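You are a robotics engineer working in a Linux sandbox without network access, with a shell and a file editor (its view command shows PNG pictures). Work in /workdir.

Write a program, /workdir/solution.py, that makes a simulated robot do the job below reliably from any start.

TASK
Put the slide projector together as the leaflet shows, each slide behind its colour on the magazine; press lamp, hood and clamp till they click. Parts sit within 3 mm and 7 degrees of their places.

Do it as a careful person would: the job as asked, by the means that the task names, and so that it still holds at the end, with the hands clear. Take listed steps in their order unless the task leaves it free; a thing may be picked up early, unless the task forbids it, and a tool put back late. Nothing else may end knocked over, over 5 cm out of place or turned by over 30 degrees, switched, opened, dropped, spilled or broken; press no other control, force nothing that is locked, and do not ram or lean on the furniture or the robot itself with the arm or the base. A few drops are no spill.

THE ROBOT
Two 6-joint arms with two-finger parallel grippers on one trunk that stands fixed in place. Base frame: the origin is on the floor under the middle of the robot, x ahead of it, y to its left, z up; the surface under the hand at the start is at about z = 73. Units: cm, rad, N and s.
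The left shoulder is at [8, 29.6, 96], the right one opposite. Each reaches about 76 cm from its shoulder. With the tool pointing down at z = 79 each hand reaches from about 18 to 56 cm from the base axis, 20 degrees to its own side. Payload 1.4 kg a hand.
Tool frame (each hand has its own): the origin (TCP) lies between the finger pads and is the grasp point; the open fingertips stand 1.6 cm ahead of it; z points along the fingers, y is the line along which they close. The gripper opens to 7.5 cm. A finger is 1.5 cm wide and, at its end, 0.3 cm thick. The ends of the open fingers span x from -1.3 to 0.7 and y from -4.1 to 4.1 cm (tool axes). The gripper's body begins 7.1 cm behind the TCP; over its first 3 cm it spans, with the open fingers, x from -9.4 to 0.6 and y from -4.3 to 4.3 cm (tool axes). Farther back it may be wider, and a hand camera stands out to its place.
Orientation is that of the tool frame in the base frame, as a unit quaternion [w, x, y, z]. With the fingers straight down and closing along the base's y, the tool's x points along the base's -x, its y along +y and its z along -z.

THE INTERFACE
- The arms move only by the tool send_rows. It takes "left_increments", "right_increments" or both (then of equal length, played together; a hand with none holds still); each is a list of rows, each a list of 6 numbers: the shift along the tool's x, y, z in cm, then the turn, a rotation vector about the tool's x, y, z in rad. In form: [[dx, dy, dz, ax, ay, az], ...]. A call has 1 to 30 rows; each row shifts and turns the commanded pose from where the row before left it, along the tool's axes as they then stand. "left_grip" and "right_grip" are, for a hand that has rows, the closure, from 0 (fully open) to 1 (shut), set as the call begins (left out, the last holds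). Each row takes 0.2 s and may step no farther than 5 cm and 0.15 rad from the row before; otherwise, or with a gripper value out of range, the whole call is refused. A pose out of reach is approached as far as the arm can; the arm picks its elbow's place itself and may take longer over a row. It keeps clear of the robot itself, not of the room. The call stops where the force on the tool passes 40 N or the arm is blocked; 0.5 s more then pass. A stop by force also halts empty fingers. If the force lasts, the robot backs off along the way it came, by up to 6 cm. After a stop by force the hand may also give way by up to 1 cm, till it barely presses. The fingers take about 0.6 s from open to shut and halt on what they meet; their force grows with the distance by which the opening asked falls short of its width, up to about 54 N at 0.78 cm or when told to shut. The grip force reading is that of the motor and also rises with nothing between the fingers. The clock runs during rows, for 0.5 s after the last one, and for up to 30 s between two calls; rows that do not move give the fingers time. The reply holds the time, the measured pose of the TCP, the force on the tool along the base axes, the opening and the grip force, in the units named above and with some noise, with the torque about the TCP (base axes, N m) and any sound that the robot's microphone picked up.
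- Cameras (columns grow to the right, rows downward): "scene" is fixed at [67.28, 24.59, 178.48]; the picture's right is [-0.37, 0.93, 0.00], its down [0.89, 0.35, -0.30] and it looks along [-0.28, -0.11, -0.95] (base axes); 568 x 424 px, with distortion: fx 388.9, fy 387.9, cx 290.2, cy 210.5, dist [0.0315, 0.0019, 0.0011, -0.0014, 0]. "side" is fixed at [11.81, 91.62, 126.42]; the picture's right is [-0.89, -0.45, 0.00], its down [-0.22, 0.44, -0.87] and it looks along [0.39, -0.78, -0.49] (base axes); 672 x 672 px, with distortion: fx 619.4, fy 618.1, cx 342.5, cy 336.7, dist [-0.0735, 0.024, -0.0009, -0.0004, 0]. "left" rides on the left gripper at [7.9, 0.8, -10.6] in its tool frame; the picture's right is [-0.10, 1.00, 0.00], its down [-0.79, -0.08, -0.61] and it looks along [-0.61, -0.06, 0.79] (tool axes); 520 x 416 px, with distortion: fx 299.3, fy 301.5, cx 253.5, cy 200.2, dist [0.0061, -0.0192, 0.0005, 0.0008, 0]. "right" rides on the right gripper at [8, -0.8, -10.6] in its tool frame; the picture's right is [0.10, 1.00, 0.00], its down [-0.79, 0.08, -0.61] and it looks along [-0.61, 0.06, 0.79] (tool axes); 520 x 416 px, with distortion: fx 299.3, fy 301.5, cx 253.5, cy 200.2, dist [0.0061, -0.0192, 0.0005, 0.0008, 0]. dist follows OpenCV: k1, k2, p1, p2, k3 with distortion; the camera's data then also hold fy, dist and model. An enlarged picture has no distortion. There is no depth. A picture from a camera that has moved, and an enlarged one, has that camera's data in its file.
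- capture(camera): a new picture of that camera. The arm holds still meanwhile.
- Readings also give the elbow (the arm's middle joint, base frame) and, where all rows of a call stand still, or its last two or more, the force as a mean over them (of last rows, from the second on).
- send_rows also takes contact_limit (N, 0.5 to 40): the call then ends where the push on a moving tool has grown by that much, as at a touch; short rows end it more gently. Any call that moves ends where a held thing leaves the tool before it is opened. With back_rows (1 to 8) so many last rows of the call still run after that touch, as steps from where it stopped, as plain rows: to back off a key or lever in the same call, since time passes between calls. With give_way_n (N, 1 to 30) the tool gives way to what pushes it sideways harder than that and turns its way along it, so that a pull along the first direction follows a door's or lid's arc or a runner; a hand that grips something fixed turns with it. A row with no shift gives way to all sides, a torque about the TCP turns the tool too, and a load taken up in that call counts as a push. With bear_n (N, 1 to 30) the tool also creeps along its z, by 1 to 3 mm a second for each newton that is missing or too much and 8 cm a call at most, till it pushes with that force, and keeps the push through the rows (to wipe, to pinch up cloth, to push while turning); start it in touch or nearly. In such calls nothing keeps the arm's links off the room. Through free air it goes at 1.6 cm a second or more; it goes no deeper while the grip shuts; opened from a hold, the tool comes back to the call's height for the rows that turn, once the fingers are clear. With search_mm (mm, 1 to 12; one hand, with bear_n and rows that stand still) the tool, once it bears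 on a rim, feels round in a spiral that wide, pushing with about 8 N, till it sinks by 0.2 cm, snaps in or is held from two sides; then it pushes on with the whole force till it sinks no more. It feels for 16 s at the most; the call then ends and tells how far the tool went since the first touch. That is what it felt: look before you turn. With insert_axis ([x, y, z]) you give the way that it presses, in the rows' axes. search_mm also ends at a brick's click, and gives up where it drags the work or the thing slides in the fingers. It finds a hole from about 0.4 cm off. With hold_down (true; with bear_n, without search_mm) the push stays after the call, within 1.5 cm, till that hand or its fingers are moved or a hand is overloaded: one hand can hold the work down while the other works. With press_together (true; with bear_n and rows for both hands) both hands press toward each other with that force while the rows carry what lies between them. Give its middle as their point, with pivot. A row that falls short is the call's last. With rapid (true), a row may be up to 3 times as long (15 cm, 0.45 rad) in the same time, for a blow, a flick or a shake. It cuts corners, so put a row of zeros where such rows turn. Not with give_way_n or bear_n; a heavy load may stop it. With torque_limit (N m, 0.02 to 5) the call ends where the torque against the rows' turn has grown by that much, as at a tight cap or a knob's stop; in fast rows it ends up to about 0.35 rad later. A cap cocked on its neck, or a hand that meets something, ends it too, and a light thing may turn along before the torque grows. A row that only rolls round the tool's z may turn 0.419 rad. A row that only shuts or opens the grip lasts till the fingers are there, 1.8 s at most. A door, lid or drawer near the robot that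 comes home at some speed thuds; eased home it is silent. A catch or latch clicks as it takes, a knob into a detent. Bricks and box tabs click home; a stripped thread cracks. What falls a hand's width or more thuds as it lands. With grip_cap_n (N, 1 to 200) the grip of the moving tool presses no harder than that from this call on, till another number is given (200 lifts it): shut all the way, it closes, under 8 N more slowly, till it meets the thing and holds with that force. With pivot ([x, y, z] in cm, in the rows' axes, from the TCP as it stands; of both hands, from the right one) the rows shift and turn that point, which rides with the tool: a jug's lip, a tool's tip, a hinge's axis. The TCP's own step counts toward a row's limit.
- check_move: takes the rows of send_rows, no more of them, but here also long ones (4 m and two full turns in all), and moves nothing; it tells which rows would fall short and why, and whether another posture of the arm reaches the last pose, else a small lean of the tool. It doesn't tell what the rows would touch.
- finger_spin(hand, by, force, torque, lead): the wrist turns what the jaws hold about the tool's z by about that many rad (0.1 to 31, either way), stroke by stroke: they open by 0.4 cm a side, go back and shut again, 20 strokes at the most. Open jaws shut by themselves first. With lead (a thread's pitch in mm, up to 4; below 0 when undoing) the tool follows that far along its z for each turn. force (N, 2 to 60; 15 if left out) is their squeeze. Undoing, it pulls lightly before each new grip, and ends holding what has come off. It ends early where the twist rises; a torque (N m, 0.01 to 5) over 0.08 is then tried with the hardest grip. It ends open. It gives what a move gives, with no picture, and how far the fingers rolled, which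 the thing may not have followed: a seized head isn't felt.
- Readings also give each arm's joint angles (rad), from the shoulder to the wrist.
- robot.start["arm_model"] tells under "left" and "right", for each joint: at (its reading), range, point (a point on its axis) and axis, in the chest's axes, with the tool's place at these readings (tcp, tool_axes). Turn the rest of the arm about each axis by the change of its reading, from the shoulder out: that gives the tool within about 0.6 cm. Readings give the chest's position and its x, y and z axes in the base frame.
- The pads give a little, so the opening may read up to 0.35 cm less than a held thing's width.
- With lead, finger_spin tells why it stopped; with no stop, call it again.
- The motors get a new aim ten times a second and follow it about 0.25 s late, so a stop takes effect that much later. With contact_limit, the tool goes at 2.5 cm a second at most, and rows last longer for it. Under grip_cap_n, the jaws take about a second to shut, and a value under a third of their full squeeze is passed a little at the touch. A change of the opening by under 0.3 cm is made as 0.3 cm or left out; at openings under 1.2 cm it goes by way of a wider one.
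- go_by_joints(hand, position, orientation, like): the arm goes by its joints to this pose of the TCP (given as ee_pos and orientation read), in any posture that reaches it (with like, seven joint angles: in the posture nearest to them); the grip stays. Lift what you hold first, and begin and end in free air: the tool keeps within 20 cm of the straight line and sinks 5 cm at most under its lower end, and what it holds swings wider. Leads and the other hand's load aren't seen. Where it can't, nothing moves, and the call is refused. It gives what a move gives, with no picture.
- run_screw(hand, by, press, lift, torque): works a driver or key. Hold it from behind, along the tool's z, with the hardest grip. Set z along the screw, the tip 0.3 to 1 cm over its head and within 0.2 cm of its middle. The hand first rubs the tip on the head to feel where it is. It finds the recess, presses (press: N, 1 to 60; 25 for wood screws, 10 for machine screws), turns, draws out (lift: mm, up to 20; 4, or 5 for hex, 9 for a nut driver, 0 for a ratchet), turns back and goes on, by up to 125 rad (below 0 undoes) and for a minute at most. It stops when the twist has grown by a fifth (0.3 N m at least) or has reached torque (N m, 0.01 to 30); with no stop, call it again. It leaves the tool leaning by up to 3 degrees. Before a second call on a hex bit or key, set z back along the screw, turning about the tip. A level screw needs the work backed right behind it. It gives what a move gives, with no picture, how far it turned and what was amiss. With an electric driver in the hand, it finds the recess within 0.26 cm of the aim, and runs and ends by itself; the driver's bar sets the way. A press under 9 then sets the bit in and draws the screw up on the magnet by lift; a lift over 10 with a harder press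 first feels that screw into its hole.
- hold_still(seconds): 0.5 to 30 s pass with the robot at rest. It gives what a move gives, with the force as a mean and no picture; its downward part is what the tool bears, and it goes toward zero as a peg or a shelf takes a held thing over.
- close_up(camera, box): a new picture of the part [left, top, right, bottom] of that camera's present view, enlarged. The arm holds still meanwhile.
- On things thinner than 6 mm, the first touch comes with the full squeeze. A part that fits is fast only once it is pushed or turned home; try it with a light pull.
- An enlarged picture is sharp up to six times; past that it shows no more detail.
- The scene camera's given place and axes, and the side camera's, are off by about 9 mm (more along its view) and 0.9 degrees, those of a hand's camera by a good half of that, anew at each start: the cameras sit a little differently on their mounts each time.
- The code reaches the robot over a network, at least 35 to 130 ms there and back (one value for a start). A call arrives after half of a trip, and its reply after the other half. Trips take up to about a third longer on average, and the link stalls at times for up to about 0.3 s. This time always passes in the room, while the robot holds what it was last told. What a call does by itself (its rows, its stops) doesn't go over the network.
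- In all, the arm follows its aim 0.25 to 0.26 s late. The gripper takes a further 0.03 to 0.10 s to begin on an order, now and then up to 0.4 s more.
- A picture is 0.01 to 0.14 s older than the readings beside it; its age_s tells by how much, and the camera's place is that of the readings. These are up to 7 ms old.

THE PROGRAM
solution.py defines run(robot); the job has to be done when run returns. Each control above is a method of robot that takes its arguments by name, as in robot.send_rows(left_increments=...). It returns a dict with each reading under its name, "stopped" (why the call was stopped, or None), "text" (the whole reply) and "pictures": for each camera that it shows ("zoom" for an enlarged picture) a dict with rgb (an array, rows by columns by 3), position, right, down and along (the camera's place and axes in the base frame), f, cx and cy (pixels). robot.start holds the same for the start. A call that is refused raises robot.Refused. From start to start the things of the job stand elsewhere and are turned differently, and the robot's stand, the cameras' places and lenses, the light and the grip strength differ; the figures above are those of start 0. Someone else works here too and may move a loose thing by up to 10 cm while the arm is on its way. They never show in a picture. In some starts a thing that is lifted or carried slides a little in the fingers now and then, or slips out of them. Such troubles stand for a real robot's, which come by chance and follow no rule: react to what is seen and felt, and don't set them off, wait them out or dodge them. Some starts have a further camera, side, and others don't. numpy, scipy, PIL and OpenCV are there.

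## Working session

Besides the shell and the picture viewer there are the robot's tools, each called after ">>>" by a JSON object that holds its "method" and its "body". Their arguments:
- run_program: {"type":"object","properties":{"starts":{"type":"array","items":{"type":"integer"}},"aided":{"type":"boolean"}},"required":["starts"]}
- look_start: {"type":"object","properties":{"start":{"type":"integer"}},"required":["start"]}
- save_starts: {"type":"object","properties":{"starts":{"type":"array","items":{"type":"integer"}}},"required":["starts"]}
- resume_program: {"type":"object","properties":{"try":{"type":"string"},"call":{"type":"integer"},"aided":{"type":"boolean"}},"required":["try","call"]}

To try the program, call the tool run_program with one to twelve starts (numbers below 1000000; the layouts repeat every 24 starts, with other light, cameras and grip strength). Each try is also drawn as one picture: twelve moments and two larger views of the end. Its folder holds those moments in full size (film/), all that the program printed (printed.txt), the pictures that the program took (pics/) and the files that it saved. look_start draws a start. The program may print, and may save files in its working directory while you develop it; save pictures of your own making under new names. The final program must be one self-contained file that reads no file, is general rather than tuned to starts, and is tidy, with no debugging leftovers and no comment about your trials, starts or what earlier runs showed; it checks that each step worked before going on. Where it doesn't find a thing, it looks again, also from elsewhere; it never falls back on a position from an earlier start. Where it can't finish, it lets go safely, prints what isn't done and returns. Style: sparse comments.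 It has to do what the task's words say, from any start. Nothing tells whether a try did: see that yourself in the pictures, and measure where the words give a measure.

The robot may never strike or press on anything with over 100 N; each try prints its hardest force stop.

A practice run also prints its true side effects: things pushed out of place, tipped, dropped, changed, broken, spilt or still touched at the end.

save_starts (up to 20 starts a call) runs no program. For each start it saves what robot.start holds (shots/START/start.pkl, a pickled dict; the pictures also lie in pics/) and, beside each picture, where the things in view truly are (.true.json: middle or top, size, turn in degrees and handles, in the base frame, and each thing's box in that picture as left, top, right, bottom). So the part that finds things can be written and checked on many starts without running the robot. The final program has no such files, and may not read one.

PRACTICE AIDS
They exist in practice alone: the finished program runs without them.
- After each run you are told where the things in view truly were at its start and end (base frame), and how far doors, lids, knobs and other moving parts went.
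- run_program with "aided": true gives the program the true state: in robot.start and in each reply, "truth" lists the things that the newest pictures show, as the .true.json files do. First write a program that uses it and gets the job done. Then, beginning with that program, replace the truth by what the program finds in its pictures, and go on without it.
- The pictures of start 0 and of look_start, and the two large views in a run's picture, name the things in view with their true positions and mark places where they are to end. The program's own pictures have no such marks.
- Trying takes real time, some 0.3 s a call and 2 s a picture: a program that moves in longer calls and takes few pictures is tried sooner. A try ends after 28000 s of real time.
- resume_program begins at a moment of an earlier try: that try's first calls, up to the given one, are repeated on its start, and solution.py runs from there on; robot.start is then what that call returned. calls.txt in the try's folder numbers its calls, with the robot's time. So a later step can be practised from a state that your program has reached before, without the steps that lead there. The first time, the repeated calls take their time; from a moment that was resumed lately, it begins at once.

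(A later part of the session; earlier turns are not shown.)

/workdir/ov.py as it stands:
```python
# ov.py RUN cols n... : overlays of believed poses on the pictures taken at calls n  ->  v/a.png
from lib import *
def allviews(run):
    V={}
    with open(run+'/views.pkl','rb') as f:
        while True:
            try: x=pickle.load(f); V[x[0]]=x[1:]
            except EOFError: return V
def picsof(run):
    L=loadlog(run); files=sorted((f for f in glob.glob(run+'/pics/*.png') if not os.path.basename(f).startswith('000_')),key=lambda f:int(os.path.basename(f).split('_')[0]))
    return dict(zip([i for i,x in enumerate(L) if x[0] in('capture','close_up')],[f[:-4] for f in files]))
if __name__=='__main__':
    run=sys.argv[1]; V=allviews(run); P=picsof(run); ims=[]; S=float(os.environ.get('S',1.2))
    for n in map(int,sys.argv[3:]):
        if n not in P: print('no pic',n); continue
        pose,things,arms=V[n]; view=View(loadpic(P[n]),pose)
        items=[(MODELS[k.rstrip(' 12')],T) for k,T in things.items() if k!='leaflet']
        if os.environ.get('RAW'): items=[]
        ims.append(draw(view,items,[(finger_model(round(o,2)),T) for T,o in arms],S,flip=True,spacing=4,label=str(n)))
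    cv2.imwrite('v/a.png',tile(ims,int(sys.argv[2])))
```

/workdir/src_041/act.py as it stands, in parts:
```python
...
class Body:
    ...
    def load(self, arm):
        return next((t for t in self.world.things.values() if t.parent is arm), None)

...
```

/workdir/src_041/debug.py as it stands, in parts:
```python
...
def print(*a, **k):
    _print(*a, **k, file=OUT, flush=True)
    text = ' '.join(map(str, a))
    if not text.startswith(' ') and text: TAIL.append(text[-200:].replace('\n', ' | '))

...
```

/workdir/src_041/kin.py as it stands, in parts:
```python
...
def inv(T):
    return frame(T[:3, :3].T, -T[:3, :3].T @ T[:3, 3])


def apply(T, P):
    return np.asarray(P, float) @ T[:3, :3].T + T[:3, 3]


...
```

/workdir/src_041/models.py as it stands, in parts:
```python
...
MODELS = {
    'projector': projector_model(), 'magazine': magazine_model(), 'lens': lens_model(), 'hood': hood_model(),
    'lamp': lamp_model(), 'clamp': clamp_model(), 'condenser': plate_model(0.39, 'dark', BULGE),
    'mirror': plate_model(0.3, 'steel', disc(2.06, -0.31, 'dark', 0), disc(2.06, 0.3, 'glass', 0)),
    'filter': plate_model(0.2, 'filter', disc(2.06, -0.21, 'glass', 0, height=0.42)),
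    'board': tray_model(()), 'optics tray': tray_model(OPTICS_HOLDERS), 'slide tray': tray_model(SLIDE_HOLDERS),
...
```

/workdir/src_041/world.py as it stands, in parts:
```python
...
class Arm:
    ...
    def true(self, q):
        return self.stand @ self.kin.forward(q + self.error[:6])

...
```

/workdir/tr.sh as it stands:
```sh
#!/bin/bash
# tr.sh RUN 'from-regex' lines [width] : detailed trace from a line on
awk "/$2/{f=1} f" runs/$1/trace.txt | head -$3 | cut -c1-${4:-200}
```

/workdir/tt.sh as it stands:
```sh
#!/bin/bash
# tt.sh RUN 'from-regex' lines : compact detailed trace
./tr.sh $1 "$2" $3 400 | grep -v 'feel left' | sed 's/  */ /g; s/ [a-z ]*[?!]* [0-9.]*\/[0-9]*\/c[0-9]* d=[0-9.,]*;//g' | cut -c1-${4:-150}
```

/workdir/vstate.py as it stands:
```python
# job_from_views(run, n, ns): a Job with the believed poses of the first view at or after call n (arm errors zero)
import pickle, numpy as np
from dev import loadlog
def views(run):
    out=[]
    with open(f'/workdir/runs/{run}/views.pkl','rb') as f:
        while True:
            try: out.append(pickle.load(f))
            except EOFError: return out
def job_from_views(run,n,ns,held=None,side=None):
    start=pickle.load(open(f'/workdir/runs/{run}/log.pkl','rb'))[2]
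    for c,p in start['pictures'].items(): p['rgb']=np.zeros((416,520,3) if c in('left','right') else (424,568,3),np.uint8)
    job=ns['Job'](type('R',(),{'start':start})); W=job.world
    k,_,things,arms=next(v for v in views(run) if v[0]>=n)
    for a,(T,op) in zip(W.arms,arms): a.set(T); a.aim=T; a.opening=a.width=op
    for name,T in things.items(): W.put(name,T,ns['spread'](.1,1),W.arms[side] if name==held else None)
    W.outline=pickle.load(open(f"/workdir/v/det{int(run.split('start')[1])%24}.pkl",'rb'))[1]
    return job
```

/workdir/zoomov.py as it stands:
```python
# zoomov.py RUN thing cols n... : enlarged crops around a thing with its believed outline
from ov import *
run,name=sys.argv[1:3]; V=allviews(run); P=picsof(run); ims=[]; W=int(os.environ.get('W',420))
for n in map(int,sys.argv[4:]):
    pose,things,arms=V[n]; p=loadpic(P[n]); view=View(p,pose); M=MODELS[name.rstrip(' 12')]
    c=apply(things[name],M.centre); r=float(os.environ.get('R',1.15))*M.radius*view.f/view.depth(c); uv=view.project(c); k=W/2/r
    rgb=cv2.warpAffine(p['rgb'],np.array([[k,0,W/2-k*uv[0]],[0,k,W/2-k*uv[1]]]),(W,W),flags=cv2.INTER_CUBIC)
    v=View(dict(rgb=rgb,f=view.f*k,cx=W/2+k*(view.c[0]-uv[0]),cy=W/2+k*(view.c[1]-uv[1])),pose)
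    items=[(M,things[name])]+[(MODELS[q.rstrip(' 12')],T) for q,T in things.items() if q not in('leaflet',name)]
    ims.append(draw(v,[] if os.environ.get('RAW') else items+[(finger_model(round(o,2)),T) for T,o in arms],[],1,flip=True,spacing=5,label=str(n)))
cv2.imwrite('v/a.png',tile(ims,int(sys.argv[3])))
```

```bash
cd /workdir && cat src/act.py
```

```text
SIGHT = np.radians(29)
SAFE, CEILING = 1.4, TOP + 10.5
STICK = np.array([3.5, 6, -8, 4, 2.5, 2.5]) / 1000
PADS = (0, 0, 0.7)
STIFFNESS = np.array([80, 80, 80, 20, 10, 10]) * 100.0


class Trouble(Exception):
    """A step went otherwise than planned."""


class NoWay(Trouble):
    """An arm cannot get to a pose."""


class Misfit(Trouble):
    """A hand, or a part as it is held, does not get past something."""


class Shifted(Trouble):
    """A part has been seen elsewhere than the plan took it to be."""


class Missed(Trouble):
    """A view taken for another purpose does not show a thing where it should."""

    def __init__(self, thing):
        super().__init__(f'the {thing.name} is not where it was')
        self.thing = thing


class Lost(Missed):
    """A thing that was looked for is not there."""


class Stuck(Exception):
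    """The job cannot go on."""


def between(A, B, share):
    return frame(A[:3, :3] @ rot(rotvec(A[:3, :3].T @ B[:3, :3]), share), A[:3, 3] + share * (B[:3, 3] - A[:3, 3]))


def apart(A, B):
    d = difference(A, B)
    return np.linalg.norm(d[:3]), np.linalg.norm(d[3:])


def paced(poses, speed):
    """Evenly spaced poses along a chain, closer at both ends."""
    lengths = np.array([max(d, 28 * a) for d, a in map(apart, poses, poses[1:])]) + 1e-6
    marks, total = np.concatenate([[0], np.cumsum(lengths)]), lengths.sum()
    out, at = [], 0.0
    while at < total - 1e-9:
        at = min(at + min(speed, 0.8 + 0.5 * at, 0.5 + 0.4 * (total - at)), total)
        k = min(np.searchsorted(marks, at), len(lengths)) - 1
        out.append(between(poses[k], poses[k + 1], (at - marks[k]) / lengths[k]))
    return out


def shaken(arm, aims, sizes):
    """Aims with a slight wobble that keeps the joints from sticking."""
    phase = np.pi / 2 * (np.arange(len(aims))[:, None] + [0.5, 1.5, 1.5, 1.5, 0.5, 0.5])
    wobble = np.sign(np.sin(phase)) * STICK * np.reshape(sizes, (-1, 1))
    return [arm.kin.forward(q) for q in arm.kin.solve(np.array(aims))[0] + wobble]


def bent(arm, reading, force, point=PADS):
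    """Where a force on a point of the tool takes the soft joints."""
    q = arm.kin.solve(reading)[0]
    axes, points, _ = arm.axes(q + arm.error[:6])
    levers = apply(arm.kin.forward(q + arm.error[:6]), point) - points
    return arm.kin.forward(q + np.cross(axes, levers) @ (force @ arm.stand[:3, :3]) / STIFFNESS)


def pushing(arm, T, force, point=PADS):
    """The aim that makes a tool which is held at a pose push with a given force."""
    return bent(arm, arm.reading(T), force, point)


def aimed(arm, point, yaw, zenith, distance, pan):
    """A tool pose whose camera sees a point ahead of the fingers, off to one side if it is panned."""
    R = leaning(yaw + pan, zenith - SIGHT + abs(pan) / 4)
    return frame(R, point - R @ arm.mount[:3, 3] - distance * leaning(yaw, zenith)[:, 2])


def within_reach(arm, T):
    for _ in range(4):
        q, spare, _ = arm.solve(T)
        if spare < 0.5:
            T = raised(T, (0.55 - spare) * 1.2 * unit(arm.kin.base - apply(T, arm.kin.wrist)) * [1, 1, 0])
    return np.clip(arm.solve(T)[0], arm.kin.range[:, 0] + 0.03, arm.kin.range[:, 1] - 0.03)


def gap(A, B):
    return np.linalg.norm(A.reshape(-1, 1, 3) - B.reshape(-1, 3), axis=-1).min()


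class Body:
    """Moves the arms clear of all that is known, and looks through the cameras."""

    def __init__(self, robot):
        self.robot, self.world = robot, World(robot.start)
        self.arms, self.clicks, self.barred = self.world.arms, 0, []

    def call(self, name, **arguments):
        try:
            reply = getattr(self.robot, name)(**arguments)
        except self.robot.Refused as refusal:
            raise Trouble(f'a move was refused: {refusal}') from refusal
        for arm in self.arms:
            self.world.follow(arm, arm.take(reply))
        self.clicks += bool(re.search(r'heard:.*(snap|click)', reply['text']))
        return reply

    def send(self, arm, aims, opening=None, **options):
        """Commands poses, one a row, and keeps track of the last."""
        if opening is not None:
            options[arm.side + '_grip'] = float(np.clip(1 - opening / 7.5, 0, 1))
        for k in range(0, len(aims), 30):
            chain = [arm.aim, *aims[k:k + 30]]
            rows = [[*S[:3, 3].tolist(), *rotvec(S).tolist()] for S in (inv(A) @ B for A, B in zip(chain, chain[1:]))]
            reply = self.call('send_rows', **{arm.side + '_increments': rows}, **options)
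            arm.aim, stopped, short = chain[-1], reply['stopped'], 'out of reach' in reply['text']
            if stopped or short:
                arm.aim, arm.rests = arm.read, 0
            if (load := self.load(arm)) and opening is None and arm.opening < 0.6 * arm.width:
                self.world.forget(load)
                raise Trouble(f'the {load.name} slipped out of the fingers')
            if stopped:
                raise Trouble(f'the {arm.side} arm was stopped: {stopped}')
            if short:
                self.barred.append(aims[-1][:3, 3])
                raise NoWay(f'the {arm.side} arm fell short')

    def grip(self, arm, opening, **options):
        self.send(arm, [arm.aim] * 2, opening, **options)

    def move(self, arm, poses, speed=1.5, steady=False, lag=3.0, **options):
        """Moves through free air; a steady move ends in a dying wobble, and learns how far the tool rests off its aim, up to lag."""
        aims = paced([arm.aim, *map(arm.reading, poses)], speed)
        if steady:
            aims += shaken(arm, aims[-1:] * 13, [*np.linspace(1.9, 0.7, 12), 0])
        self.send(arm, aims, **options)
        off = np.inf if steady and np.linalg.norm(arm.force) > 8.5 else apart(arm.aim, arm.read)[0]
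        if steady and off < lag:
            arm.rests = 1 + arm.rests * (off < 0.6)
            arm.aim = between(arm.aim, arm.read, max(1 / arm.rests, 0.3))
        elif off > 2.0:
            self.relax(arm)
            arm.aim, arm.rests = arm.read, 0
            raise Misfit(f'the {arm.side} arm was held up')

    def feel(self, arm, T):
        """Moves slowly, wobbling, toward a pose that may lie beyond a touch."""
        aims = paced([arm.aim, arm.reading(T)], 0.18)
        self.send(arm, shaken(arm, aims + aims[-1:] * 4, [1.1] * len(aims) + [1.1, 1.1, 0.8, 0]))

    def bear(self, arm, T, force):
        """Pushes straight down, wobbling, so that a bevel can draw a part in."""
        aims = paced([arm.aim, pushing(arm, T, -force * EZ)], 0.3)
        self.send(arm, shaken(arm, aims + aims[-1:] * 8, [1.3] * (len(aims) + 6) + [0.8, 0]))

    def relax(self, arm):
        self.send(arm, paced([arm.aim, arm.read], 1.5))

    def load(self, arm):
        return next((t for t in self.world.things.values() if t.parent is arm), None)

    def outline(self, arm, opening):
        """Points on a hand and its load, with the room that each needs."""
        load, points, room = self.load(arm), hand_at(opening), np.minimum(ROOM, 0.7)
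        skin = apply(load.local, load.model.skin(0.8)) if load else np.zeros((0, 3))
        return np.vstack([points, skin]), np.concatenate([room, np.zeros(len(skin))])

    def room(self, arm, poses, opening):
        return clearance(np.array(poses), *self.outline(arm, opening), self.world.scene([self.load(arm)]), NEAR)

    def clear_above(self, arm, T, opening):
        """Poses from T up to where there is room enough to travel."""
        poses = [arm.true(within_reach(arm, raised(T, h * EZ))) if h else T for h in np.arange(0, 17, 1.5)]
        low = np.array([apply(P, self.outline(arm, opening)[0])[:, 2].min() for P in poses])
        return poses[:np.argmax(np.minimum(self.room(arm, poses, opening), SAFE + 0.2) + 0.1 * np.minimum(low, CEILING)) + 1]

    def route(self, arm, end, opening):
        """Joint angles along the lowest arch to a pose that leaves room all the way."""
        q0, q1 = arm.q, arm.solve(end)[0]
        count = int(max(np.abs(q1 - q0).max() / 0.08, apart(arm.pose, end)[0] / 2)) + 2
        line = [arm.true(q) for q in np.linspace(q0, q1, count)]
        low, high = sorted((line[0][2, 3], line[-1][2, 3]))
        ends, best = self.room(arm, [line[0], line[-1]], opening), None
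        for level in (low, high, *(high + np.array([2, 4, 7, 10, 14, 20]))):
            heights = lambda T: np.arange(T[2, 3], level, 1.5)
            poses = [(line[0], z) for z in heights(line[0])] + [(T, max(T[2, 3], level)) for T in line] + [(line[-1], z) for z in heights(line[-1])[::-1]]
            way = [within_reach(arm, raised(T, (z - T[2, 3]) * EZ)) for T, z in poses]
            room = self.room(arm, [arm.true(q) for q in way], opening)
            short = (np.minimum(SAFE, np.minimum(*[e + 0.3 * np.arange(len(way))[::s] for e, s in zip(ends - 0.25, (1, -1))])) - room).max()
            if best is None or short < best[0]:
                best = short, way
            if short <= 0:
                break
        if best[0] > SAFE - 0.3:
            raise NoWay(f'the {arm.side} arm has no free way')
        return best[1]

    def other(self, arm):
        return self.arms[arm is self.arms[0]]

    def travel(self, arm, end, opening=None, berth=16):
        """Goes to a pose over all that is in the way; the other arm is parked if it would come nearer than the berth."""
        width = arm.opening if opening is None else opening
        way, other = self.route(arm, end, max(width, arm.opening)), self.other(arm)
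        if gap(np.array([arm.skeleton(q) for q in way[::2] + way[-1:]]), other.skeleton(other.q)) < berth:
            self.park(other)
        self.move(arm, [*map(arm.true, way[1:-1]), end], 2.5 if self.load(arm) else 3.9, opening=opening)

    def park(self, arm):
        side = np.sign(arm.kin.base[1])
        T = frame(leaning(0), [42, 33 * side, 90]) if self.load(arm) else frame(leaning(1.3 * side, 0.25), [14, 60 * side, 101])
        if apart(arm.pose, T)[0] > 6:
            self.move(arm, [arm.true(q) for q in self.route(arm, T, arm.opening)[1:]], 3.9)

    def visit(self, arm, T, cost, berth=16):
        """Takes an empty hand to a vantage; tells whether it got there."""
        with suppress(NoWay):
            if np.isfinite(cost):
                self.travel(arm, T, 7.5, berth)
                return True
        return False

    def zoom(self, camera, corner, size):
        return self.robot.close_up(camera=camera, box=[int(v) for v in (*corner, *(corner + size))])['pictures']['zoom']

    def picture(self, arm, corner, size):
        picture = self.zoom(arm.side, corner, size)
        self.world.follow(arm, pose_of(picture) @ inv(arm.mount))
        return View(picture, arm.camera.pose)

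    def look(self, arm, point, radius):
        """A picture by a hand's camera that takes in a ball about a point."""
        lens, Q = arm.lens, apply(inv(arm.camera.pose), point)
        half = lens['size'] / 2 * np.clip(2 * radius * lens['f'] / Q[2] / lens['size'][1], 0.2, 0.8)
        middle = np.clip(Q[:2] / Q[2] * lens['f'] + [lens['cx'], lens['cy']], half, lens['size'] * [1, 0.81] - half)
        return self.picture(arm, middle - half, 2 * half)

    def sees(self, arm, point):
        Q = apply(inv(arm.camera.pose), point)
        return 8 < Q[2] < 70 and abs(Q[0]) < 0.65 * Q[2] and -0.45 < Q[1] / Q[2] < 0.35

    def vantage(self, arm, point, distances, zeniths, extra, pans=(0,)):
        """The handiest pose from which a hand's camera sees a point, and its cost."""
        yaws = heading(arm, point) + np.radians(np.arange(-90, 91, 15))
        ways = np.array(list(product(yaws, np.radians([*zeniths, 64, 73]), [*distances, 58], pans)))
        T = np.array([aimed(arm, point, *way) for way in ways])
        cost = ease(arm, T, 0) + (np.abs(ways[:, 1:]) > [1.1, 55, 0]) @ [1.5, 1.5, 0.3] + 0.01 * np.linalg.norm(T[:, :3, 3] - arm.pose[:3, 3], axis=1)
        cost += sum(2.0 * (np.linalg.norm(T[:, :3, 3] - P, axis=1) < 8) for P in self.barred)
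        k = np.flatnonzero(np.isfinite(cost))
        if len(k):
            cost[k] += np.where(self.room(arm, T[k], 7.5) > SAFE, [extra(apply(P, arm.mount[:3, 3]), P) for P in T[k]], np.inf)
        return T[cost.argmin()], cost.min()

    def go_and_see(self, *wishes):
        """Sends the empty hand with the best vantage there; returns its arm if it arrives."""
        T, cost, arm = min(((*self.vantage(arm, *wishes), arm) for arm in self.arms if not self.load(arm)), key=lambda choice: choice[1])
        return arm if self.visit(arm, T, cost) else None

    def overview(self):
        """The whole table in one sharp picture from the camera overhead."""
        for arm in self.arms:
            self.park(arm)
        wide = self.robot.capture(camera='scene')['pictures']['scene']
        view = View(wide, self.world.overhead.pose)
        table = np.array([[x, y, TOP + 1] for x in np.arange(24, 86, 2.0) for y in np.arange(-58, 72, 2.0)])
        uv = view.project(table)
        uv = uv[view.holds(uv, 0)]
        size = (view.size * view.f / np.median(view.depth(table)) / 9.5).astype(int)
        spaced = lambda values, k: np.clip(np.linspace(values.min(), values.max() - size[k], int(np.ptp(values) / (size[k] - 3)) + 1), 0, view.size[k] - size[k]).astype(int)
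        corners = [(x, y) for y in spaced(uv[:, 1], 1) for x in spaced(uv[(uv[:, 1] >= y) & (uv[:, 1] <= y + size[1]), 0], 0)]
        return Survey(View(stitch(wide, [self.zoom('scene', corner, size) for corner in corners]), view.pose))

    def find_fingers(self, arm):
        """Learns how the camera sits on the hand from the open fingers."""
        world, view = self.world, self.picture(arm, arm.lens['size'] * [0.25, 0.31], 0.48 * arm.lens['size'])
        result = fit(view, finger_model(round(arm.opening, 2)), arm.pose, 2 * world.filter.doubt(world.seen_from(arm.camera, arm)) + BLUR)
        if result.support > 0.45:
            world.absorb(view, arm.camera, arm, result)
        return result.support > 0.45

    def get_bearings(self, arm):
        """Learns the errors of an arm afresh from views of the projector and of the tray on its side."""
        world = self.world
        world.unlearn(arm)
        known = arm.opening > 7 and self.find_fingers(arm)
        trays = sorted((t for t in world.things.values() if 'tray' in t.name), key=lambda t: reach_to(arm, t.centre))
        for thing, swing in [(world['projector'], 0), (world['projector'], 60), *[(tray, -45) for tray in trays[:1]]]:
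            wish = heading(arm, thing.centre) - np.sign(arm.kin.base[1]) * np.radians(swing)
            T, cost = self.vantage(arm, thing.centre, [33], (30, 40, 50), lambda eye, T: 2 * abs(wrap(np.arctan2(-T[1, 0], -T[0, 0]) - wish)))
            if self.visit(arm, T, cost):
                known = known or self.find_fingers(arm)
                if not swing:
                    self.inspect_from_above(thing)
                world.observe(self.look(arm, thing.centre, 16), arm.camera)

    def inspect(self, arm, thing, point=None):
        view = self.look(arm, thing.centre if point is None else point, min(thing.model.radius, 11) + 3.5)
        return self.world.observe(view, arm.camera, thing)

    def inspect_from_above(self, thing):
        wide = View(self.robot.start['pictures']['scene'], self.world.overhead.pose)
        size = wide.size * 30 * wide.f / wide.depth(thing.centre) / wide.size[1]
        corner = np.clip(wide.project(thing.centre) - size / 2, 0, wide.size - size)
        return self.world.observe(View(self.zoom('scene', corner, size), wide.pose), self.world.overhead, thing)

    def hidden(self, eye, targets, scene):
        return (cast(eye, unit(targets - eye), scene)[0] < np.linalg.norm(targets - eye, axis=1) - 0.7).mean()

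    def views_of(self, thing):
        """Fits of a thing: from where the hands are, from other sides, and from overhead."""
        eyes = []
        for arm in sorted(self.arms, key=lambda arm: np.linalg.norm(arm.pose[:3, 3] - thing.centre)):
            if self.sees(arm, thing.centre):
                eyes.append(arm.camera.pose[:3, 3])
                yield self.inspect(arm, thing)
        for _ in range(3):
            targets, scene = apply(thing.pose, thing.model.skin(2.0)), self.world.scene([thing])
            cost = lambda eye, T: 3 * self.hidden(eye, targets, scene) + sum(max(unit(eye - thing.centre) @ unit(e - thing.centre), 0) ** 6 for e in eyes)
            if arm := self.go_and_see(thing.centre, (22, 32, 45), (20, 35, 50), cost):
                eyes.append(arm.camera.pose[:3, 3])
                yield self.inspect(arm, thing)
        yield self.inspect_from_above(thing)

    def search(self, name, spots=()):
        """Looks for a thing with the hands' cameras: where it was last seen, and then at some spots."""
        hint = self.world.last_seen.get(name, np.array([50, 0, TOP]))
        for point in [np.array([*hint[:2], TOP])] * 2 + sorted(spots, key=lambda P: np.linalg.norm(P - hint)):
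            fresh = lambda eye, T: 2 * (gap(eye, np.array([arm.camera.pose[:3, 3] for arm in self.arms])) < 15)
            if arm := self.go_and_see(point, (30, 38), (10, 25, 40), fresh):
                view = self.look(arm, point, 16)
                self.world.observe(view, arm.camera)
                survey = Survey(view)
                for model, pose in self.world.scene(hands=True):
                    if not any(model is MODELS[tray] for tray in ('optics tray', 'slide tray')):
                        survey.take(model, pose, 0 if model is MODELS['projector'] else -1)
                if self.world.discover(survey, arm.camera, name, 0.45):
                    return True
        return False
```

```bash
cd /workdir && W=500 R=2.2 python zoomov.py runs/041_start174 clamp 3 374 377 391 && ./tt.sh 041_start174 '@391' 14 200
```

```text
 @391 *clamp 0.59/199/c23 d=0.68,0.7
 plan_pick R g=2295 w=3.77 cost=5.80 skew=0 tilts 23>23 via [40.88 -6. 74.23] up [-1. 0. 0.] 1.5s
 close_on (call 391)
 #392 t=906.0 r n=21 [58.79, -28.03, 78.31] F[0.4, -0.3, -0.6] op=4.62/0.0 
 @393 *clamp 0.66/194/c3 d=0.26,0.3
 #394 t=910.9 r n=20 [58.97, -28.48, 75.71] F[-0.1, 0.4, -0.3] op=4.62/0.1 
 #395 t=914.3 r n=14 [59.29, -28.47, 76.16] F[-1.4, -0.5, 0.2] op=4.62/0.1 
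 #396 t=915.9 r n=2 [59.19, -28.48, 76.18] F[-2.3, 1.4, 0.1] op=3.62/25.9 
 #397 t=917.1 r n=3 [58.96, -28.51, 77.85] F[0.0, 0.2, -0.5] op=3.62/26.0 
 #398 t=919.4 r n=8 [58.94, -28.54, 86.64] F[0.1, -0.3, -1.4] op=3.62/25.7 
 @399 *clamp 0.61/209/c1 d=0.06,1.0
 plan_place R g=0 w=3.62 cost=4.46 skew=0 tilts 0>23 via [ 59.94 -31.63 75.03] up [-1. 0. 0.] 1.2s
 set_in (call 399)
 #400 t=925.4 r n=19 [57.65, -31.65, 87.14] F[1.0, 0.4, -0.4] op=3.62/25.8 
```

View /workdir/v/a.png

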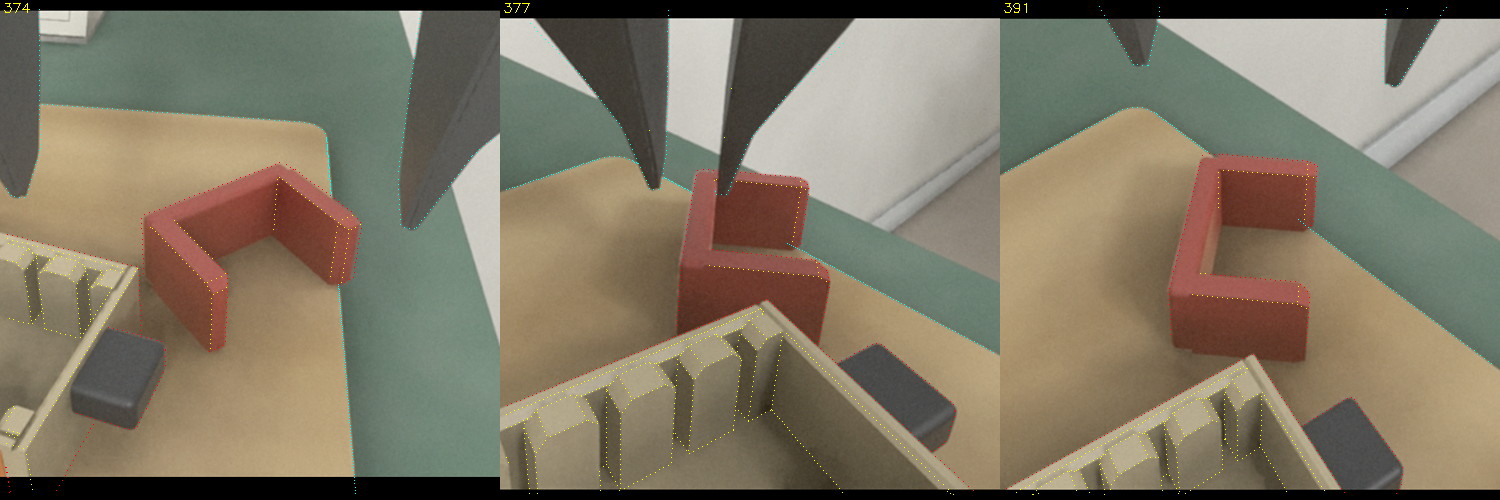

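```bash
cd /workdir && export OMP_NUM_THREADS=1 OPENBLAS_NUM_THREADS=1 && cat > t47.py <<'E'
from lib import *
from vstate import *
run,name,ref=sys.argv[1:4]; a,b=map(int,sys.argv[4:6]); m=MODELS[name.rstrip(' 12')]; last=None
for k,V,th,arms in views(run):
    if a<=k<=b and name in th:
        T=inv(th[ref])@th[name]; c=apply(T,m.centre)
        if last is None or np.linalg.norm(c-last)>0.03: print(k,c.round(2),'low %.2f'%apply(T,m.points)[:,2].min(),'up',T[2,:3].round(2),'eye',apply(inv(th[ref]),V[:3,3]).round(0), 'ref',th[ref][:3,3].round(2))
        last=c
E
python t47.py 041_start174 clamp 'slide tray' 0 395
```

```text
9 [10.47 16.86  0.94] low -0.71 up [-0.97  0.   -0.26] eye [-21. -32. 114.] ref [ 53.41 -22.37  73.  ]
15 [10.34 16.57  1.49] low -0.26 up [-0.96  0.03 -0.28] eye [-54.  -8.  26.] ref [ 53.21 -22.35  73.  ]
25 [10.33 16.59  1.53] low -0.19 up [-0.96  0.02 -0.28] eye [-13. -18.  28.] ref [ 53.6  -22.21  73.  ]
126 [10.38 16.59  1.49] low -0.24 up [-0.96  0.02 -0.28] eye [-26. -11.  22.] ref [ 53.84 -22.14  73.  ]
152 [10.4  16.59  1.51] low -0.22 up [-0.96  0.01 -0.29] eye [-27. -15.  23.] ref [ 53.84 -22.13  72.99]
348 [10.34 16.59  1.56] low -0.15 up [-0.96  0.01 -0.28] eye [10. -8. 23.] ref [ 53.89 -22.13  72.98]
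351 [10.36 16.61  1.55] low -0.16 up [-0.96  0.01 -0.28] eye [10.  1. 10.] ref [ 53.92 -22.14  72.98]
357 [10.16 14.83 12.03] low 10.36 up [-0.96  0.   -0.27] eye [ 9. -0. 18.] ref [ 53.92 -22.14  72.98]
360 [ 7.53  5.03 12.69] low 11.42 up [-1.    0.01 -0.01] eye [17. -8. 14.] ref [ 53.91 -22.15  72.98]
361 [ 7.78  4.78 12.78] low 11.49 up [-1.    0.01 -0.01] eye [-24. -22.  32.] ref [ 53.92 -22.14  72.98]
364 [7.86 4.95 3.05] low 1.80 up [-1.  0.  0.] eye [17. -8.  4.] ref [ 53.93 -22.14  72.98]
365 [7.96 4.83 3.02] low 1.76 up [-1.    0.01  0.  ] eye [-24. -22.  32.] ref [ 53.93 -22.14  72.98]
374 [7.93 5.53 1.84] low 0.58 up [-1.   -0.   -0.02] eye [  8. -12.  17.] ref [ 53.92 -22.14  72.98]
377 [8.29 5.55 1.75] low 0.52 up [-1.   -0.    0.01] eye [-4. -3. 12.] ref [ 53.92 -22.14  72.98]
391 [8.34 6.16 1.48] low 0.21 up [-1.   -0.01  0.  ] eye [-3. -5. 20.] ref [ 53.91 -22.13  72.98]
393 [8.26 6.07 1.71] low 0.46 up [-1.   -0.01  0.  ] eye [-3. -5. 12.] ref [ 53.91 -22.13  72.98]
```

```bash
cd /workdir && export OMP_NUM_THREADS=1 OPENBLAS_NUM_THREADS=1 && python - <<'E'
import glob,json,collections
S=collections.defaultdict(collections.Counter)
for f in glob.glob('shots/*/pics/*.true.json'):
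    d=json.load(open(f)); L=d if isinstance(d,list) else d.get('things',d)
    for t in L:
        S[t['name'][:28]][str(t.get('size'))]+=1
for n,c in S.items(): print(n,c.most_common(3))
E
cat src/models.py | sed -n 12,131p
```

```text
slide projector [('[27.0, 17.6, 9.6]', 560)]
lamp mirror [('[0.6, 5.0, 5.0]', 560)]
condenser [('[1.5, 5.0, 5.0]', 1120)]
heat filter [('[0.4, 5.0, 5.0]', 560)]
projection lens [('[7.7, 4.4, 4.4]', 560)]
slide magazine [('[12.8, 5.7, 2.6]', 560)]
green slide [('[0.3, 5.0, 5.0]', 560)]
red slide [('[0.3, 5.0, 5.0]', 560)]
white slide [('[0.3, 5.0, 5.0]', 560)]
blue slide [('[0.3, 5.0, 5.0]', 560)]
yellow slide [('[0.3, 5.0, 5.0]', 560)]
purple slide [('[0.3, 5.0, 5.0]', 560)]
orange slide [('[0.3, 5.0, 5.0]', 560)]
projector lamp [('[2.2, 2.2, 6.0]', 560)]
lamp hood [('[13.2, 7.4, 8.6]', 560)]
PLATES = ('mirror', 'filter', 'condenser', *LABELS)
SIGNS = (-1, 1)
DECK, AXIS_Y, AXIS_Z, BOARD = 3.0, 4.0, 6.3, 0.8
SLOTS = {'mirror': (-11.0, 0.38), 'rear': (-5.0, 0.48), 'filter': (-2.8, 0.28), 'front': (-0.6, 0.48)}
SOCKET_X, HOOD_X, GATE_X, CRADLE_X, WELL = -8.1, -5.7, 2.6, 8.4, (1.0, -4.8)
OPTICS_HOLDERS = ((-7.5, 0.38), (-2.5, 0.48), (2.5, 0.48), (7.5, 0.28))
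SLIDE_HOLDERS = tuple((3.0 * k, 0.23) for k in range(-3, 4))
SLIDE_SLOTS = 1.5 * np.arange(-3, 4)
HOLDER_Y, RING, LENS_REST, LENS_OFFSET = -10.5, (5.0, -0.5), (-4.55, 9.52), 0.58


def slot(x, y, half, foot, top, paint, cut):
    out = []
    for s in SIGNS:
        inner = y + s * 2.58
        out.append(bevelled(x - half - 0.26, x + half + 0.26, inner, inner + s * 0.26, foot, top, 0.2, (0, 0, cut, 0), paint))
        out += [bevelled(x + t * half, x + t * (half + 0.26), y + s * 2.15, inner, foot, top, 0.2, (cut, 0, 0, 0), paint) for t in SIGNS]
    return out


def cradle(x, y, foot, bed, top, paint):
    out = [box(x + t * 1.28, x + t * 2.11, y - 1.96, y + 1.96, foot, bed, paint) for t in SIGNS]
    return out + [bevelled(x + t * 1.28, x + t * 2.11, y + s * 1.96, y + s * 2.71, foot, top, 0.22, (0.19, 0.19, 0.17, 0), paint)
                  for s in SIGNS for t in SIGNS]


def fence(x, y, a, b, top, paint):
    out = [bevelled(x + s * a, x + s * (a + 0.4), y - b - 0.4, y + b + 0.4, DECK, top, 0.24, (0.22, 0, 0, 0), paint) for s in SIGNS]
    return out + [bevelled(x - a, x + a, y + s * b, y + s * (b + 0.4), DECK, top, 0.24, (0, 0, 0.22, 0), paint) for s in SIGNS]


def disc(radius, level, paint, axis=2, centre=(0, 0), height=0.01):
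    return lathe([(level, radius), (level + height, radius)], paint, axis, centre)


def projector_model():
    y = AXIS_Y
    out = [rounded(-13.5, 13.5, -8.8, 8.8, 0, DECK, 1.2, 0.25, 'deck', steps=6)]
    for x, half in SLOTS.values():
        out += [box(x - half, x + half, y - 2.58, y + 2.58, DECK, 3.8, 'dark'), *slot(x, y, half, DECK, 5.8, 'dark', 0.11)]
    out += [disc(1.41, DECK, 'china', 2, (SOCKET_X, y), 1.4), disc(0.95, 4.4, 'glass', 2, (SOCKET_X, y))]
    for y0, y1, z0, z1 in ((-3.2, 3.2, DECK, 4.5), (-3.2, 3.2, 8.1, 9.6), (-3.2, -1.8, 4.5, 8.1), (1.8, 3.2, 4.5, 8.1)):
        out.append(rounded(GATE_X - 0.4, GATE_X + 0.4, y + y0, y + y1, z0, z1, 0.12, 0.12, 'dark'))
    out += cradle(CRADLE_X, y, DECK, 4.4, 6.5, 'deck')
    out += [box(CRADLE_X - 1.28, CRADLE_X + 1.28, y + s * 1.96, y + s * 2.71, DECK, 5.3, 'deck') for s in SIGNS]
    out += fence(HOOD_X, y, 6.67, 3.77, 3.6, 'deck') + fence(*WELL, 5.72, 2.9, 3.7, 'dark')
    return Model(out + [disc(0.22, DECK, 'steel', 2, (s * 12.4, v), 0.05) for s in SIGNS for v in (-7.7, -1.43)])


def magazine_model():
    a, b, inner_a, inner_b, floor = 5.66, 2.835, 5.34, 2.535, 0.375
    out = [box(-inner_a, inner_a, -inner_b, inner_b, 0, floor, 'beige')]
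    for s in SIGNS:
        out.append(box(s * inner_a, s * a, -b, b, 0, 2.6, 'beige'))
        out.append(bevelled(-inner_a, inner_a, s * inner_b, s * b, 0, 2.6, 0.15, (0, 0, 0.13, 0), 'beige'))
        for k in range(8):
            x0, x1 = max(1.5 * (k - 4) + 0.2, -inner_a), min(1.5 * (k - 3) - 0.2, inner_a)
            out.append(bevelled(x0, x1, s * 1.93, s * inner_b, floor, 2.57, 0.22, (0.22 * (k > 0), 0.22 * (k < 7), 0, 0), 'beige'))
    out.append(rounded(a - 0.2, a + 1.53, -0.98, 0.98, 1.36, 2.34, 0.15, 0.15, 'dark'))
    return Model(out + [box(x - 0.6, x + 0.6, -b - 0.01, -b, 0.89, 2.3, 'unknown') for x in SLIDE_SLOTS])


def lens_model():
    return Model([disc(2.145, -3.85, 'dark', 0, height=1.1), disc(1.91, -2.75, 'steel', 0, height=4.41),
                  disc(2.17, 1.7, 'dark', 0, height=2.15), disc(2.21, 2.46, 'scarlet', 0, height=0.31)])


def hood_model():
    vents = [box(x - 0.114, x + 0.114, s * 3.69, s * 3.7, 2.32, 5.33, 'dark') for s in SIGNS for x in -5.12 + 0.702 * np.arange(9)]
    return Model([box(-6.6, 6.6, -3.69, 3.69, 0, 6.8, 'cream'), rounded(-4.72, 2.86, -1.45, 1.45, 6.8, 8.56, 0.17, 0.17, 'dark', foot=False),
                  disc(1.89, 6.6, 'glass', 0, (0, 3.3)), *vents])


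def lamp_model():
    return Model([lathe([(0, 0.63), (0.15, 0.8), (1.69, 0.8)], 'brass'),
                  lathe([(1.69, 0.82), (2.08, 1.1), (5.02, 1.1)], 'bulb', edges='outline'),
                  lathe([(5.02, 1.09), (5.34, 1.09), (5.66, 0.92), (6.0, 0.66)], 'dark', edges='outline'), disc(1.092, 5.02, 'dark')])


def clamp_model():
    legs = [bevelled(-1.23, 1.23, s * 1.99, s * 2.69, 3.13, 0, 0.3, (0.18, 0.18, 0.2, 0), 'scarlet') for s in SIGNS]
    return Model([rounded(-1.23, 1.23, -2.69, 2.69, 3.13, 3.77, 0.04, 0.12, 'scarlet', foot=False), *legs])


def plate_model(half, paint, *windows):
    return Model([box(-half, half, -2.5, 2.5, -2.5, 2.5, paint), *windows])


def tray_model(holders):
    out = [prism(rectangle(-10.74, 10.74, -15, 15, 1.0, 6), 0, BOARD, 'wood')]
    for x, half in holders:
        out += slot(x, HOLDER_Y, half, BOARD, 2.15, 'wood', 0.01)
    if holders is OPTICS_HOLDERS:
        return Model(out + [disc(1.45, BOARD, 'wood', 2, RING, 1.3), disc(0.95, 2.1, 'glass', 2, RING)])
    return Model(out + (cradle(*LENS_REST, BOARD, 1.4, 3.3, 'wood') if holders else []))


FINGER = ((1.41, -0.51, -0.03, 0.26), (-1.09, -2.94, 0.1, 0.69), (-2.82, -4.33, 0.19, 1.36), (-4.32, -6.23, 0.27, 2.2), (-6.3, -9.4, 0.37, 2.4))


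@lru_cache(64)
def finger_model(opening):
    out = [box(-9.4, 0.75, -max(opening / 2 + 2.4, 4.3), max(opening / 2 + 2.4, 4.3), -10, -6.2, 'finger', 'none'),
           lathe([(-30, 4.2), (-10, 3.6)], 'finger', 2, (-4.4, 0), 'none'), box(-1, 10.2, -2, 2, -14, -11, 'finger', 'none')]
    for s in SIGNS:
        rings = [[(x, s * (opening / 2 + y), z) for x, y in ((0.69, inner), (back, inner), (back, outer), (0.69, outer))] for z, back, inner, outer in FINGER]
        out += [Solid(rings[k:k + 2], 'finger', 'outline' if k < 3 else 'none') for k in range(4)]
    return Model(out)


BULGE = lathe([(-0.75, 0.3), (-0.64, 1.2), (-0.4, 1.9), (0.4, 1.9), (0.64, 1.2), (0.75, 0.3)], 'glass', 0)
BEAM = Model([box(8, 18.4, -50, 50, 77, 88.5, 'unknown', 'none')])
MODELS = {
    'projector': projector_model(), 'magazine': magazine_model(), 'lens': lens_model(), 'hood': hood_model(),
    'lamp': lamp_model(), 'clamp': clamp_model(), 'condenser': plate_model(0.39, 'dark', BULGE),
    'mirror': plate_model(0.3, 'steel', disc(2.06, -0.31, 'dark', 0), disc(2.06, 0.3, 'glass', 0)),
    'filter': plate_model(0.2, 'filter', disc(2.06, -0.21, 'glass', 0, height=0.42)),
    'board': tray_model(()), 'optics tray': tray_model(OPTICS_HOLDERS), 'slide tray': tray_model(SLIDE_HOLDERS),
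    'leaflet': Model([prism(np.array([[0, 0], [15.3, 0], [15.2, 26.7]]), -21.1, 21.1, 'paper', 1)]),
    **{c: plate_model(0.15, c, box(-0.16, 0.16, -1.75, 1.75, -1.16, 1.16, 'glass')) for c in LABELS}}
```

```bash
cd /workdir && cat zoomov.py; cat src/see.py | sed -n 60,259p
```

```text
# zoomov.py RUN thing cols n... : enlarged crops around a thing with its believed outline
from ov import *
run,name=sys.argv[1:3]; V=allviews(run); P=picsof(run); ims=[]; W=int(os.environ.get('W',420))
for n in map(int,sys.argv[4:]):
    pose,things,arms=V[n]; p=loadpic(P[n]); view=View(p,pose); M=MODELS[name.rstrip(' 12')]
    c=apply(things[name],M.centre); r=float(os.environ.get('R',1.15))*M.radius*view.f/view.depth(c); uv=view.project(c); k=W/2/r
    rgb=cv2.warpAffine(p['rgb'],np.array([[k,0,W/2-k*uv[0]],[0,k,W/2-k*uv[1]]]),(W,W),flags=cv2.INTER_CUBIC)
    v=View(dict(rgb=rgb,f=view.f*k,cx=W/2+k*(view.c[0]-uv[0]),cy=W/2+k*(view.c[1]-uv[1])),pose)
    items=[(M,things[name])]+[(MODELS[q.rstrip(' 12')],T) for q,T in things.items() if q not in('leaflet',name)]
    ims.append(draw(v,[] if os.environ.get('RAW') else items+[(finger_model(round(o,2)),T) for T,o in arms],[],1,flip=True,spacing=5,label=str(n)))
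cv2.imwrite('v/a.png',tile(ims,int(sys.argv[3])))

class Edges:
    """Points along the edges of a model that a view should show, with the step in colour expected at each."""

    def __init__(self, view, model, T, others=(), spacing=6.0, limit=900, gap=1.5):
        eye = apply(inv(T), view.eye)
        f1, f2 = ((eye - model.a) * model.n1).sum(1) > 0, ((eye - model.a) * model.n2).sum(1) > 0
        A, B = apply(T, model.a), apply(T, model.b)
        index = np.flatnonzero(((f1 != f2) | (model.crease & f1)) & (view.depth(A) > 1) & (view.depth(B) > 1))
        length = np.minimum(np.linalg.norm(view.project(A[index]) - view.project(B[index]), axis=1), 2000)
        ends = np.cumsum(length)
        at = np.arange(spacing / 2, ends[-1] if len(ends) else 0, spacing)
        k = np.searchsorted(ends, at)
        index, part = index[k], 1 - (ends[k] - at) / length[k]
        P = A[index] + (B - A)[index] * part[:, None]
        keep = np.flatnonzero(view.holds(view.project(P), 5))
        keep = keep[np.linspace(0, len(keep) - 1, min(len(keep), 2 * limit)).astype(int)]
        self.index, self.part, self.model = index[keep], part[keep], model
        P, uv, normal = self.place(view, T)
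        n = len(P)
        reach, which, solid, paint, facing = [x.reshape(2, n, *x.shape[1:]) for x in view.cast(np.concatenate([uv - gap * normal, uv + gap * normal]), [(model, T), *others])]
        distance = np.linalg.norm(P - view.eye, axis=1)
        slack = 0.03 + 8 * gap * distance / view.f
        own = (which == 0) & (solid == model.owner[self.index]) & (np.abs(reach - distance) < slack)
        seen = own.any(0) & (reach > distance - slack).all(0)
        tone = TONE[paint] + 0.22 * (facing[..., 2:] - 1)
        step = tone[1] - tone[0]
        size = np.linalg.norm(step, axis=1) / np.sqrt(3)
        vague = VAGUE[paint].any(0)
        same = (paint[0] == paint[1]) & ~vague
        seen &= ~(same & ((facing[0] * facing[1]).sum(1) > 0.9))
        self.weight = np.where(same, 0.4, np.where(vague, 0.7, 1.0))
        self.step = np.where((~vague & ~same & (size > 0.2))[:, None], step / (3 * size[:, None] ** 2 + 1e-9) ** 0.5, 0).astype(np.float32)
        self.paint, self.own = paint.T, own.T
        keep = np.flatnonzero(seen)
        self.select(keep[np.linspace(0, len(keep) - 1, min(len(keep), limit)).astype(int)])

    def select(self, keep):
        for name in ('index', 'part', 'weight', 'step', 'paint', 'own'):
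            setattr(self, name, getattr(self, name)[keep])

    def place(self, view, T, model=None):
        model = model or self.model
        A, B = model.a[self.index], model.b[self.index]
        P = apply(T, A + (B - A) * self.part[:, None])
        uv = view.project(P)
        t = view.project(P + 0.01 * unit(B - A) @ T[:3, :3].T) - uv
        return P, uv, unit(np.column_stack([-t[:, 1], t[:, 0]]) + 1e-12)

    def profiles(self, view, uv, normal, reach):
        """How much each place along the normals, out to reach pixels, looks like the expected edge (0 to 1)."""
        offsets = np.arange(-reach - 1, reach + 2)[None, :, None] * normal[:, None]
        along = 2.0 * np.column_stack([normal[:, 1], -normal[:, 0]])[:, None]
        left, middle, right = [sample(view.log, uv[:, None] + offsets + s * along) for s in (-1, 0, 1)]
        mean = (left + middle + right) / 3
        found = strength((mean[:, 2:] - mean[:, :-2]) / 2, (right - left)[:, 1:-1] / 4, self.step[:, None])
        return found * view.holds(uv[:, None] + offsets[:, 1:-1], 1)


def strength(across, along, step):
    """How much a slope of colour looks like an edge with the given step, or with its hue if shadow lies on one side; a step of zero stands for any."""
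    dot = lambda a, b: np.einsum('...c,...c->...', a, b)
    size, hue = np.sqrt(dot(across, across)), dot(across, step - step.mean(-1, keepdims=True))
    g = np.where(step.any(-1), np.maximum(dot(across, step), np.minimum(size, 2.5 * hue)), size) - 0.6 * np.sqrt(dot(along, along)) - 0.004
    g = np.maximum(g, 0)
    return g / (g + 0.05)


def jacobian(view, P, normal, pivot):
    """Pixels that the points move along the given picture directions for a small motion (shift, turn about pivot)."""
    Q = (P - view.eye) @ view.pose[:3, :3]
    g = np.column_stack([normal, -(normal * Q[:, :2]).sum(1) / Q[:, 2]]) * (view.f / Q[:, 2:]) @ view.pose[:3, :3].T
    return np.hstack([g, np.cross(P - pivot, g)])


def peaks(profile, count=3):
    """Sub-pixel places and heights of the highest peaks of each profile."""
    a, b, c = profile[:, :-2], profile[:, 1:-1], profile[:, 2:]
    height = np.where((b >= a) & (b > c), b, 0)
    place = np.arange(b.shape[1]) - (b.shape[1] - 1) / 2 + np.clip(0.5 * (a - c) / np.minimum(a - 2 * b + c, -1e-6), -0.5, 0.5)
    best = np.argsort(-height, 1)[:, :count]
    return np.take_along_axis(place, best, 1), np.take_along_axis(height, best, 1)


def nearest(place, height, predicted, width):
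    match = height * np.exp(-0.5 * ((place - predicted[:, None]) / width) ** 2)
    k = match.argmax(1)[:, None]
    return np.take_along_axis(place, k, 1)[:, 0], np.take_along_axis(match, k, 1)[:, 0]


def spread(shift_cm, turn_deg):
    """A diagonal covariance from standard deviations of position and of rotation."""
    return np.diag(np.concatenate([np.broadcast_to(shift_cm, 3), np.radians(np.broadcast_to(turn_deg, 3))]) ** 2)


def draw_from(cov, count):
    values, vectors = np.linalg.eigh(cov)
    return np.random.default_rng(1).standard_normal((count, 6)) * np.sqrt(np.maximum(values, 0)) @ vectors.T


def guesses(view, edges, T, cov, count=6):
    """Likely motions of a model: turns and scales drawn from cov, each tried at every shift in the picture."""
    some = np.linspace(0, len(edges.index) - 1, min(len(edges.index), 160)).astype(int)
    P, uv, normal = [x[some] for x in edges.place(view, T)]
    J = np.stack([jacobian(view, P, np.tile(e, (len(P), 1)), T[:3, 3]) for e in np.eye(2)], 1)
    mean = J.mean(0)
    across = mean @ cov @ mean.T
    gain = cov @ mean.T @ np.linalg.inv(across)
    rest = draw_from(cov - gain @ mean @ cov, 120) * np.linspace(0, 1.3, 120)[:, None] ** 0.5
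    warp = np.einsum('nij,rj->rni', J, rest)
    sigma = np.sqrt(across.diagonal().max())
    cell = float(np.clip(max(sigma / 14, np.sqrt((warp ** 2).mean()) / 2.5), 2, 7))
    half, margin = int(min(2.8 * sigma, 220) / cell) + 1, int(min(np.abs(warp).max() / cell + 1, 12))
    warp = np.clip(np.rint(warp / cell).astype(int), -margin, margin) + margin
    grid = cell * np.stack(np.meshgrid(*[np.arange(-half - margin, half + margin + 1)] * 2), -1).astype(np.float32)
    slopes = view.slopes(cell)
    score = np.zeros((len(rest), 2 * half + 1, 2 * half + 1), np.float32)
    for i, k in enumerate(some):
        at = (uv[i] + grid @ (J[i] @ gain).T).astype(np.float32)
        gx, gy = [cv2.remap(g, at, None, cv2.INTER_NEAREST) for g in slopes]
        nx, ny = normal[i].astype(np.float32)
        response = strength(nx * gx + ny * gy, ny * gx - nx * gy, edges.step[k])
        response = cv2.GaussianBlur(response, (3, 3), 0.7) - 0.7 * cv2.blur(response, (9, 9))
        score += sliding_window_view(response * float(edges.weight[k]), score.shape[1:])[warp[:, i, 1], warp[:, i, 0]]
    shifts = grid[margin:-margin, margin:-margin]
    top = score.max(0) - 0.004 * edges.weight[some].sum() * ((shifts @ np.linalg.inv(across)) * shifts).sum(-1)
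    rows, columns = np.nonzero(top == cv2.dilate(top, np.ones((3, 3))))
    order = np.argsort(-top[rows, columns])[:count]
    return [gain @ shifts[r, c] + rest[score[:, r, c].argmax()] for r, c in zip(rows[order], columns[order])], cell


class Fit:
    """A pose, the share of its edges that the picture bears out, and what the picture alone tells about it."""

    def __init__(self, pose, support=0.0, count=0, info=np.zeros((6, 6)), pull=np.zeros(6), cost=0.0):
        self.pose, self.support, self.count, self.info, self.pull, self.cost = pose, support, count, info, pull, cost
        self.merit, self.colour = support - 0.004 * cost, 0.0
        self.good = count >= 25 and support > 0.39 + 6 / count and cost < 30
        self.fair = self.good or (count >= 25 and support > 0.31 + 5 / count and cost < 8)
        self.false = count > 100 and support < 0.25


def difference(T, start):
    return np.concatenate([T[:3, 3] - start[:3, 3], rotvec(T[:3, :3] @ start[:3, :3].T)])


def settle(view, edges, now, T, prior, width):
    """One robust step from the pose now toward the nearest edges, narrowing as it goes."""
    P, uv, normal = edges.place(view, now)
    J, offset, delta = jacobian(view, P, normal, now[:3, 3]), difference(now, T), np.zeros(6)
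    place, height = peaks(edges.profiles(view, uv, normal, int(2.5 * width) + 1), 4)
    weight = edges.weight * min(0.5, 60 / edges.weight.sum())
    for width in np.geomspace(width, 1.0, 7):
        found, trust = nearest(place, height, J @ delta, width)
        w = weight * trust / width
        info = (J.T * w) @ J
        delta = np.linalg.solve(info + prior, (J.T * w) @ found - prior @ offset)
    support = edges.weight @ nearest(place, height, J @ delta, 1.3)[1] / edges.weight.sum()
    pull = prior @ (offset + delta)
    return Fit(moved(now, delta), support, len(J), info, pull, pull @ (offset + delta))


def fit(view, model, T, cov, others=(), riders=(), start=None, spacing=4.0):
    """Pose of a model from its edges in a view, given a guess T and that guess's covariance."""
    prior, start = np.linalg.inv(cov), T if start is None else start
    edges_at = lambda P: Edges(view, model, P, [*others, *((m, P @ local) for m, local in riders)], spacing)
    edges = edges_at(start)
    if len(edges.index) < 12:
        return Fit(T)
    deltas, cell = guesses(view, edges, start, cov)
    found = [settle(view, edges, moved(start, delta), T, prior, 1.3 * cell) for delta in [np.zeros(6), *deltas]]
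    found = sorted(found, key=lambda f: -f.merit)[:3]
    best = max((settle(view, edges, f.pose, T, prior, 3.0) for f in found), key=lambda f: f.merit)
    for _ in range(3):
        edges, before = edges_at(best.pose), best.pose
        if len(edges.index) < 12:
            return Fit(T)
        best = settle(view, edges, before, T, prior, 2.2)
        if np.abs(edges.place(view, best.pose)[1] - edges.place(view, before)[1]).max() < 1.0:
            break
    return best


def stitch(wide, tiles):
    """One picture made of enlarged parts of a fixed camera's view, with the plain picture filling the gaps."""
    f, size = tiles[0]['f'], np.array(tiles[0]['rgb'].shape[1::-1])
    centres = np.array([[t['cx'], t['cy']] for t in tiles])
    c = centres.max(0)
    shape = tuple((c - centres.min(0) + size).astype(int).tolist())
    own = np.array([[wide['f'], 0, wide['cx']], [0, wide.get('fy', wide['f']), wide['cy']], [0, 0, 1]])
    maps = cv2.initUndistortRectifyMap(own, np.array(wide.get('dist', np.zeros(5))), None, np.array([[f, 0, c[0]], [0, f, c[1]], [0, 0, 1]]), shape, cv2.CV_32FC1)
    rgb = cv2.remap(wide['rgb'], *maps, cv2.INTER_LINEAR, borderMode=cv2.BORDER_REPLICATE)
    plain = rgb.copy()
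    for tile, centre in zip(tiles, centres):
        k = f / tile['f']
        A = np.column_stack([k * np.eye(2), c - k * centre])
        same = cv2.warpAffine(plain, A, tuple(size.tolist()), flags=cv2.WARP_INVERSE_MAP, borderMode=cv2.BORDER_REPLICATE)
        gain = np.median((same[::4, ::4] + 0.5) / (tile['rgb'][::4, ::4] + 0.5), axis=(0, 1))
        cv2.warpAffine(np.clip(tile['rgb'] * gain, 0, 255).astype(np.uint8), A, shape, rgb, cv2.INTER_LINEAR, cv2.BORDER_TRANSPARENT)
    return dict(rgb=rgb, f=f, cx=c[0], cy=c[1])
```

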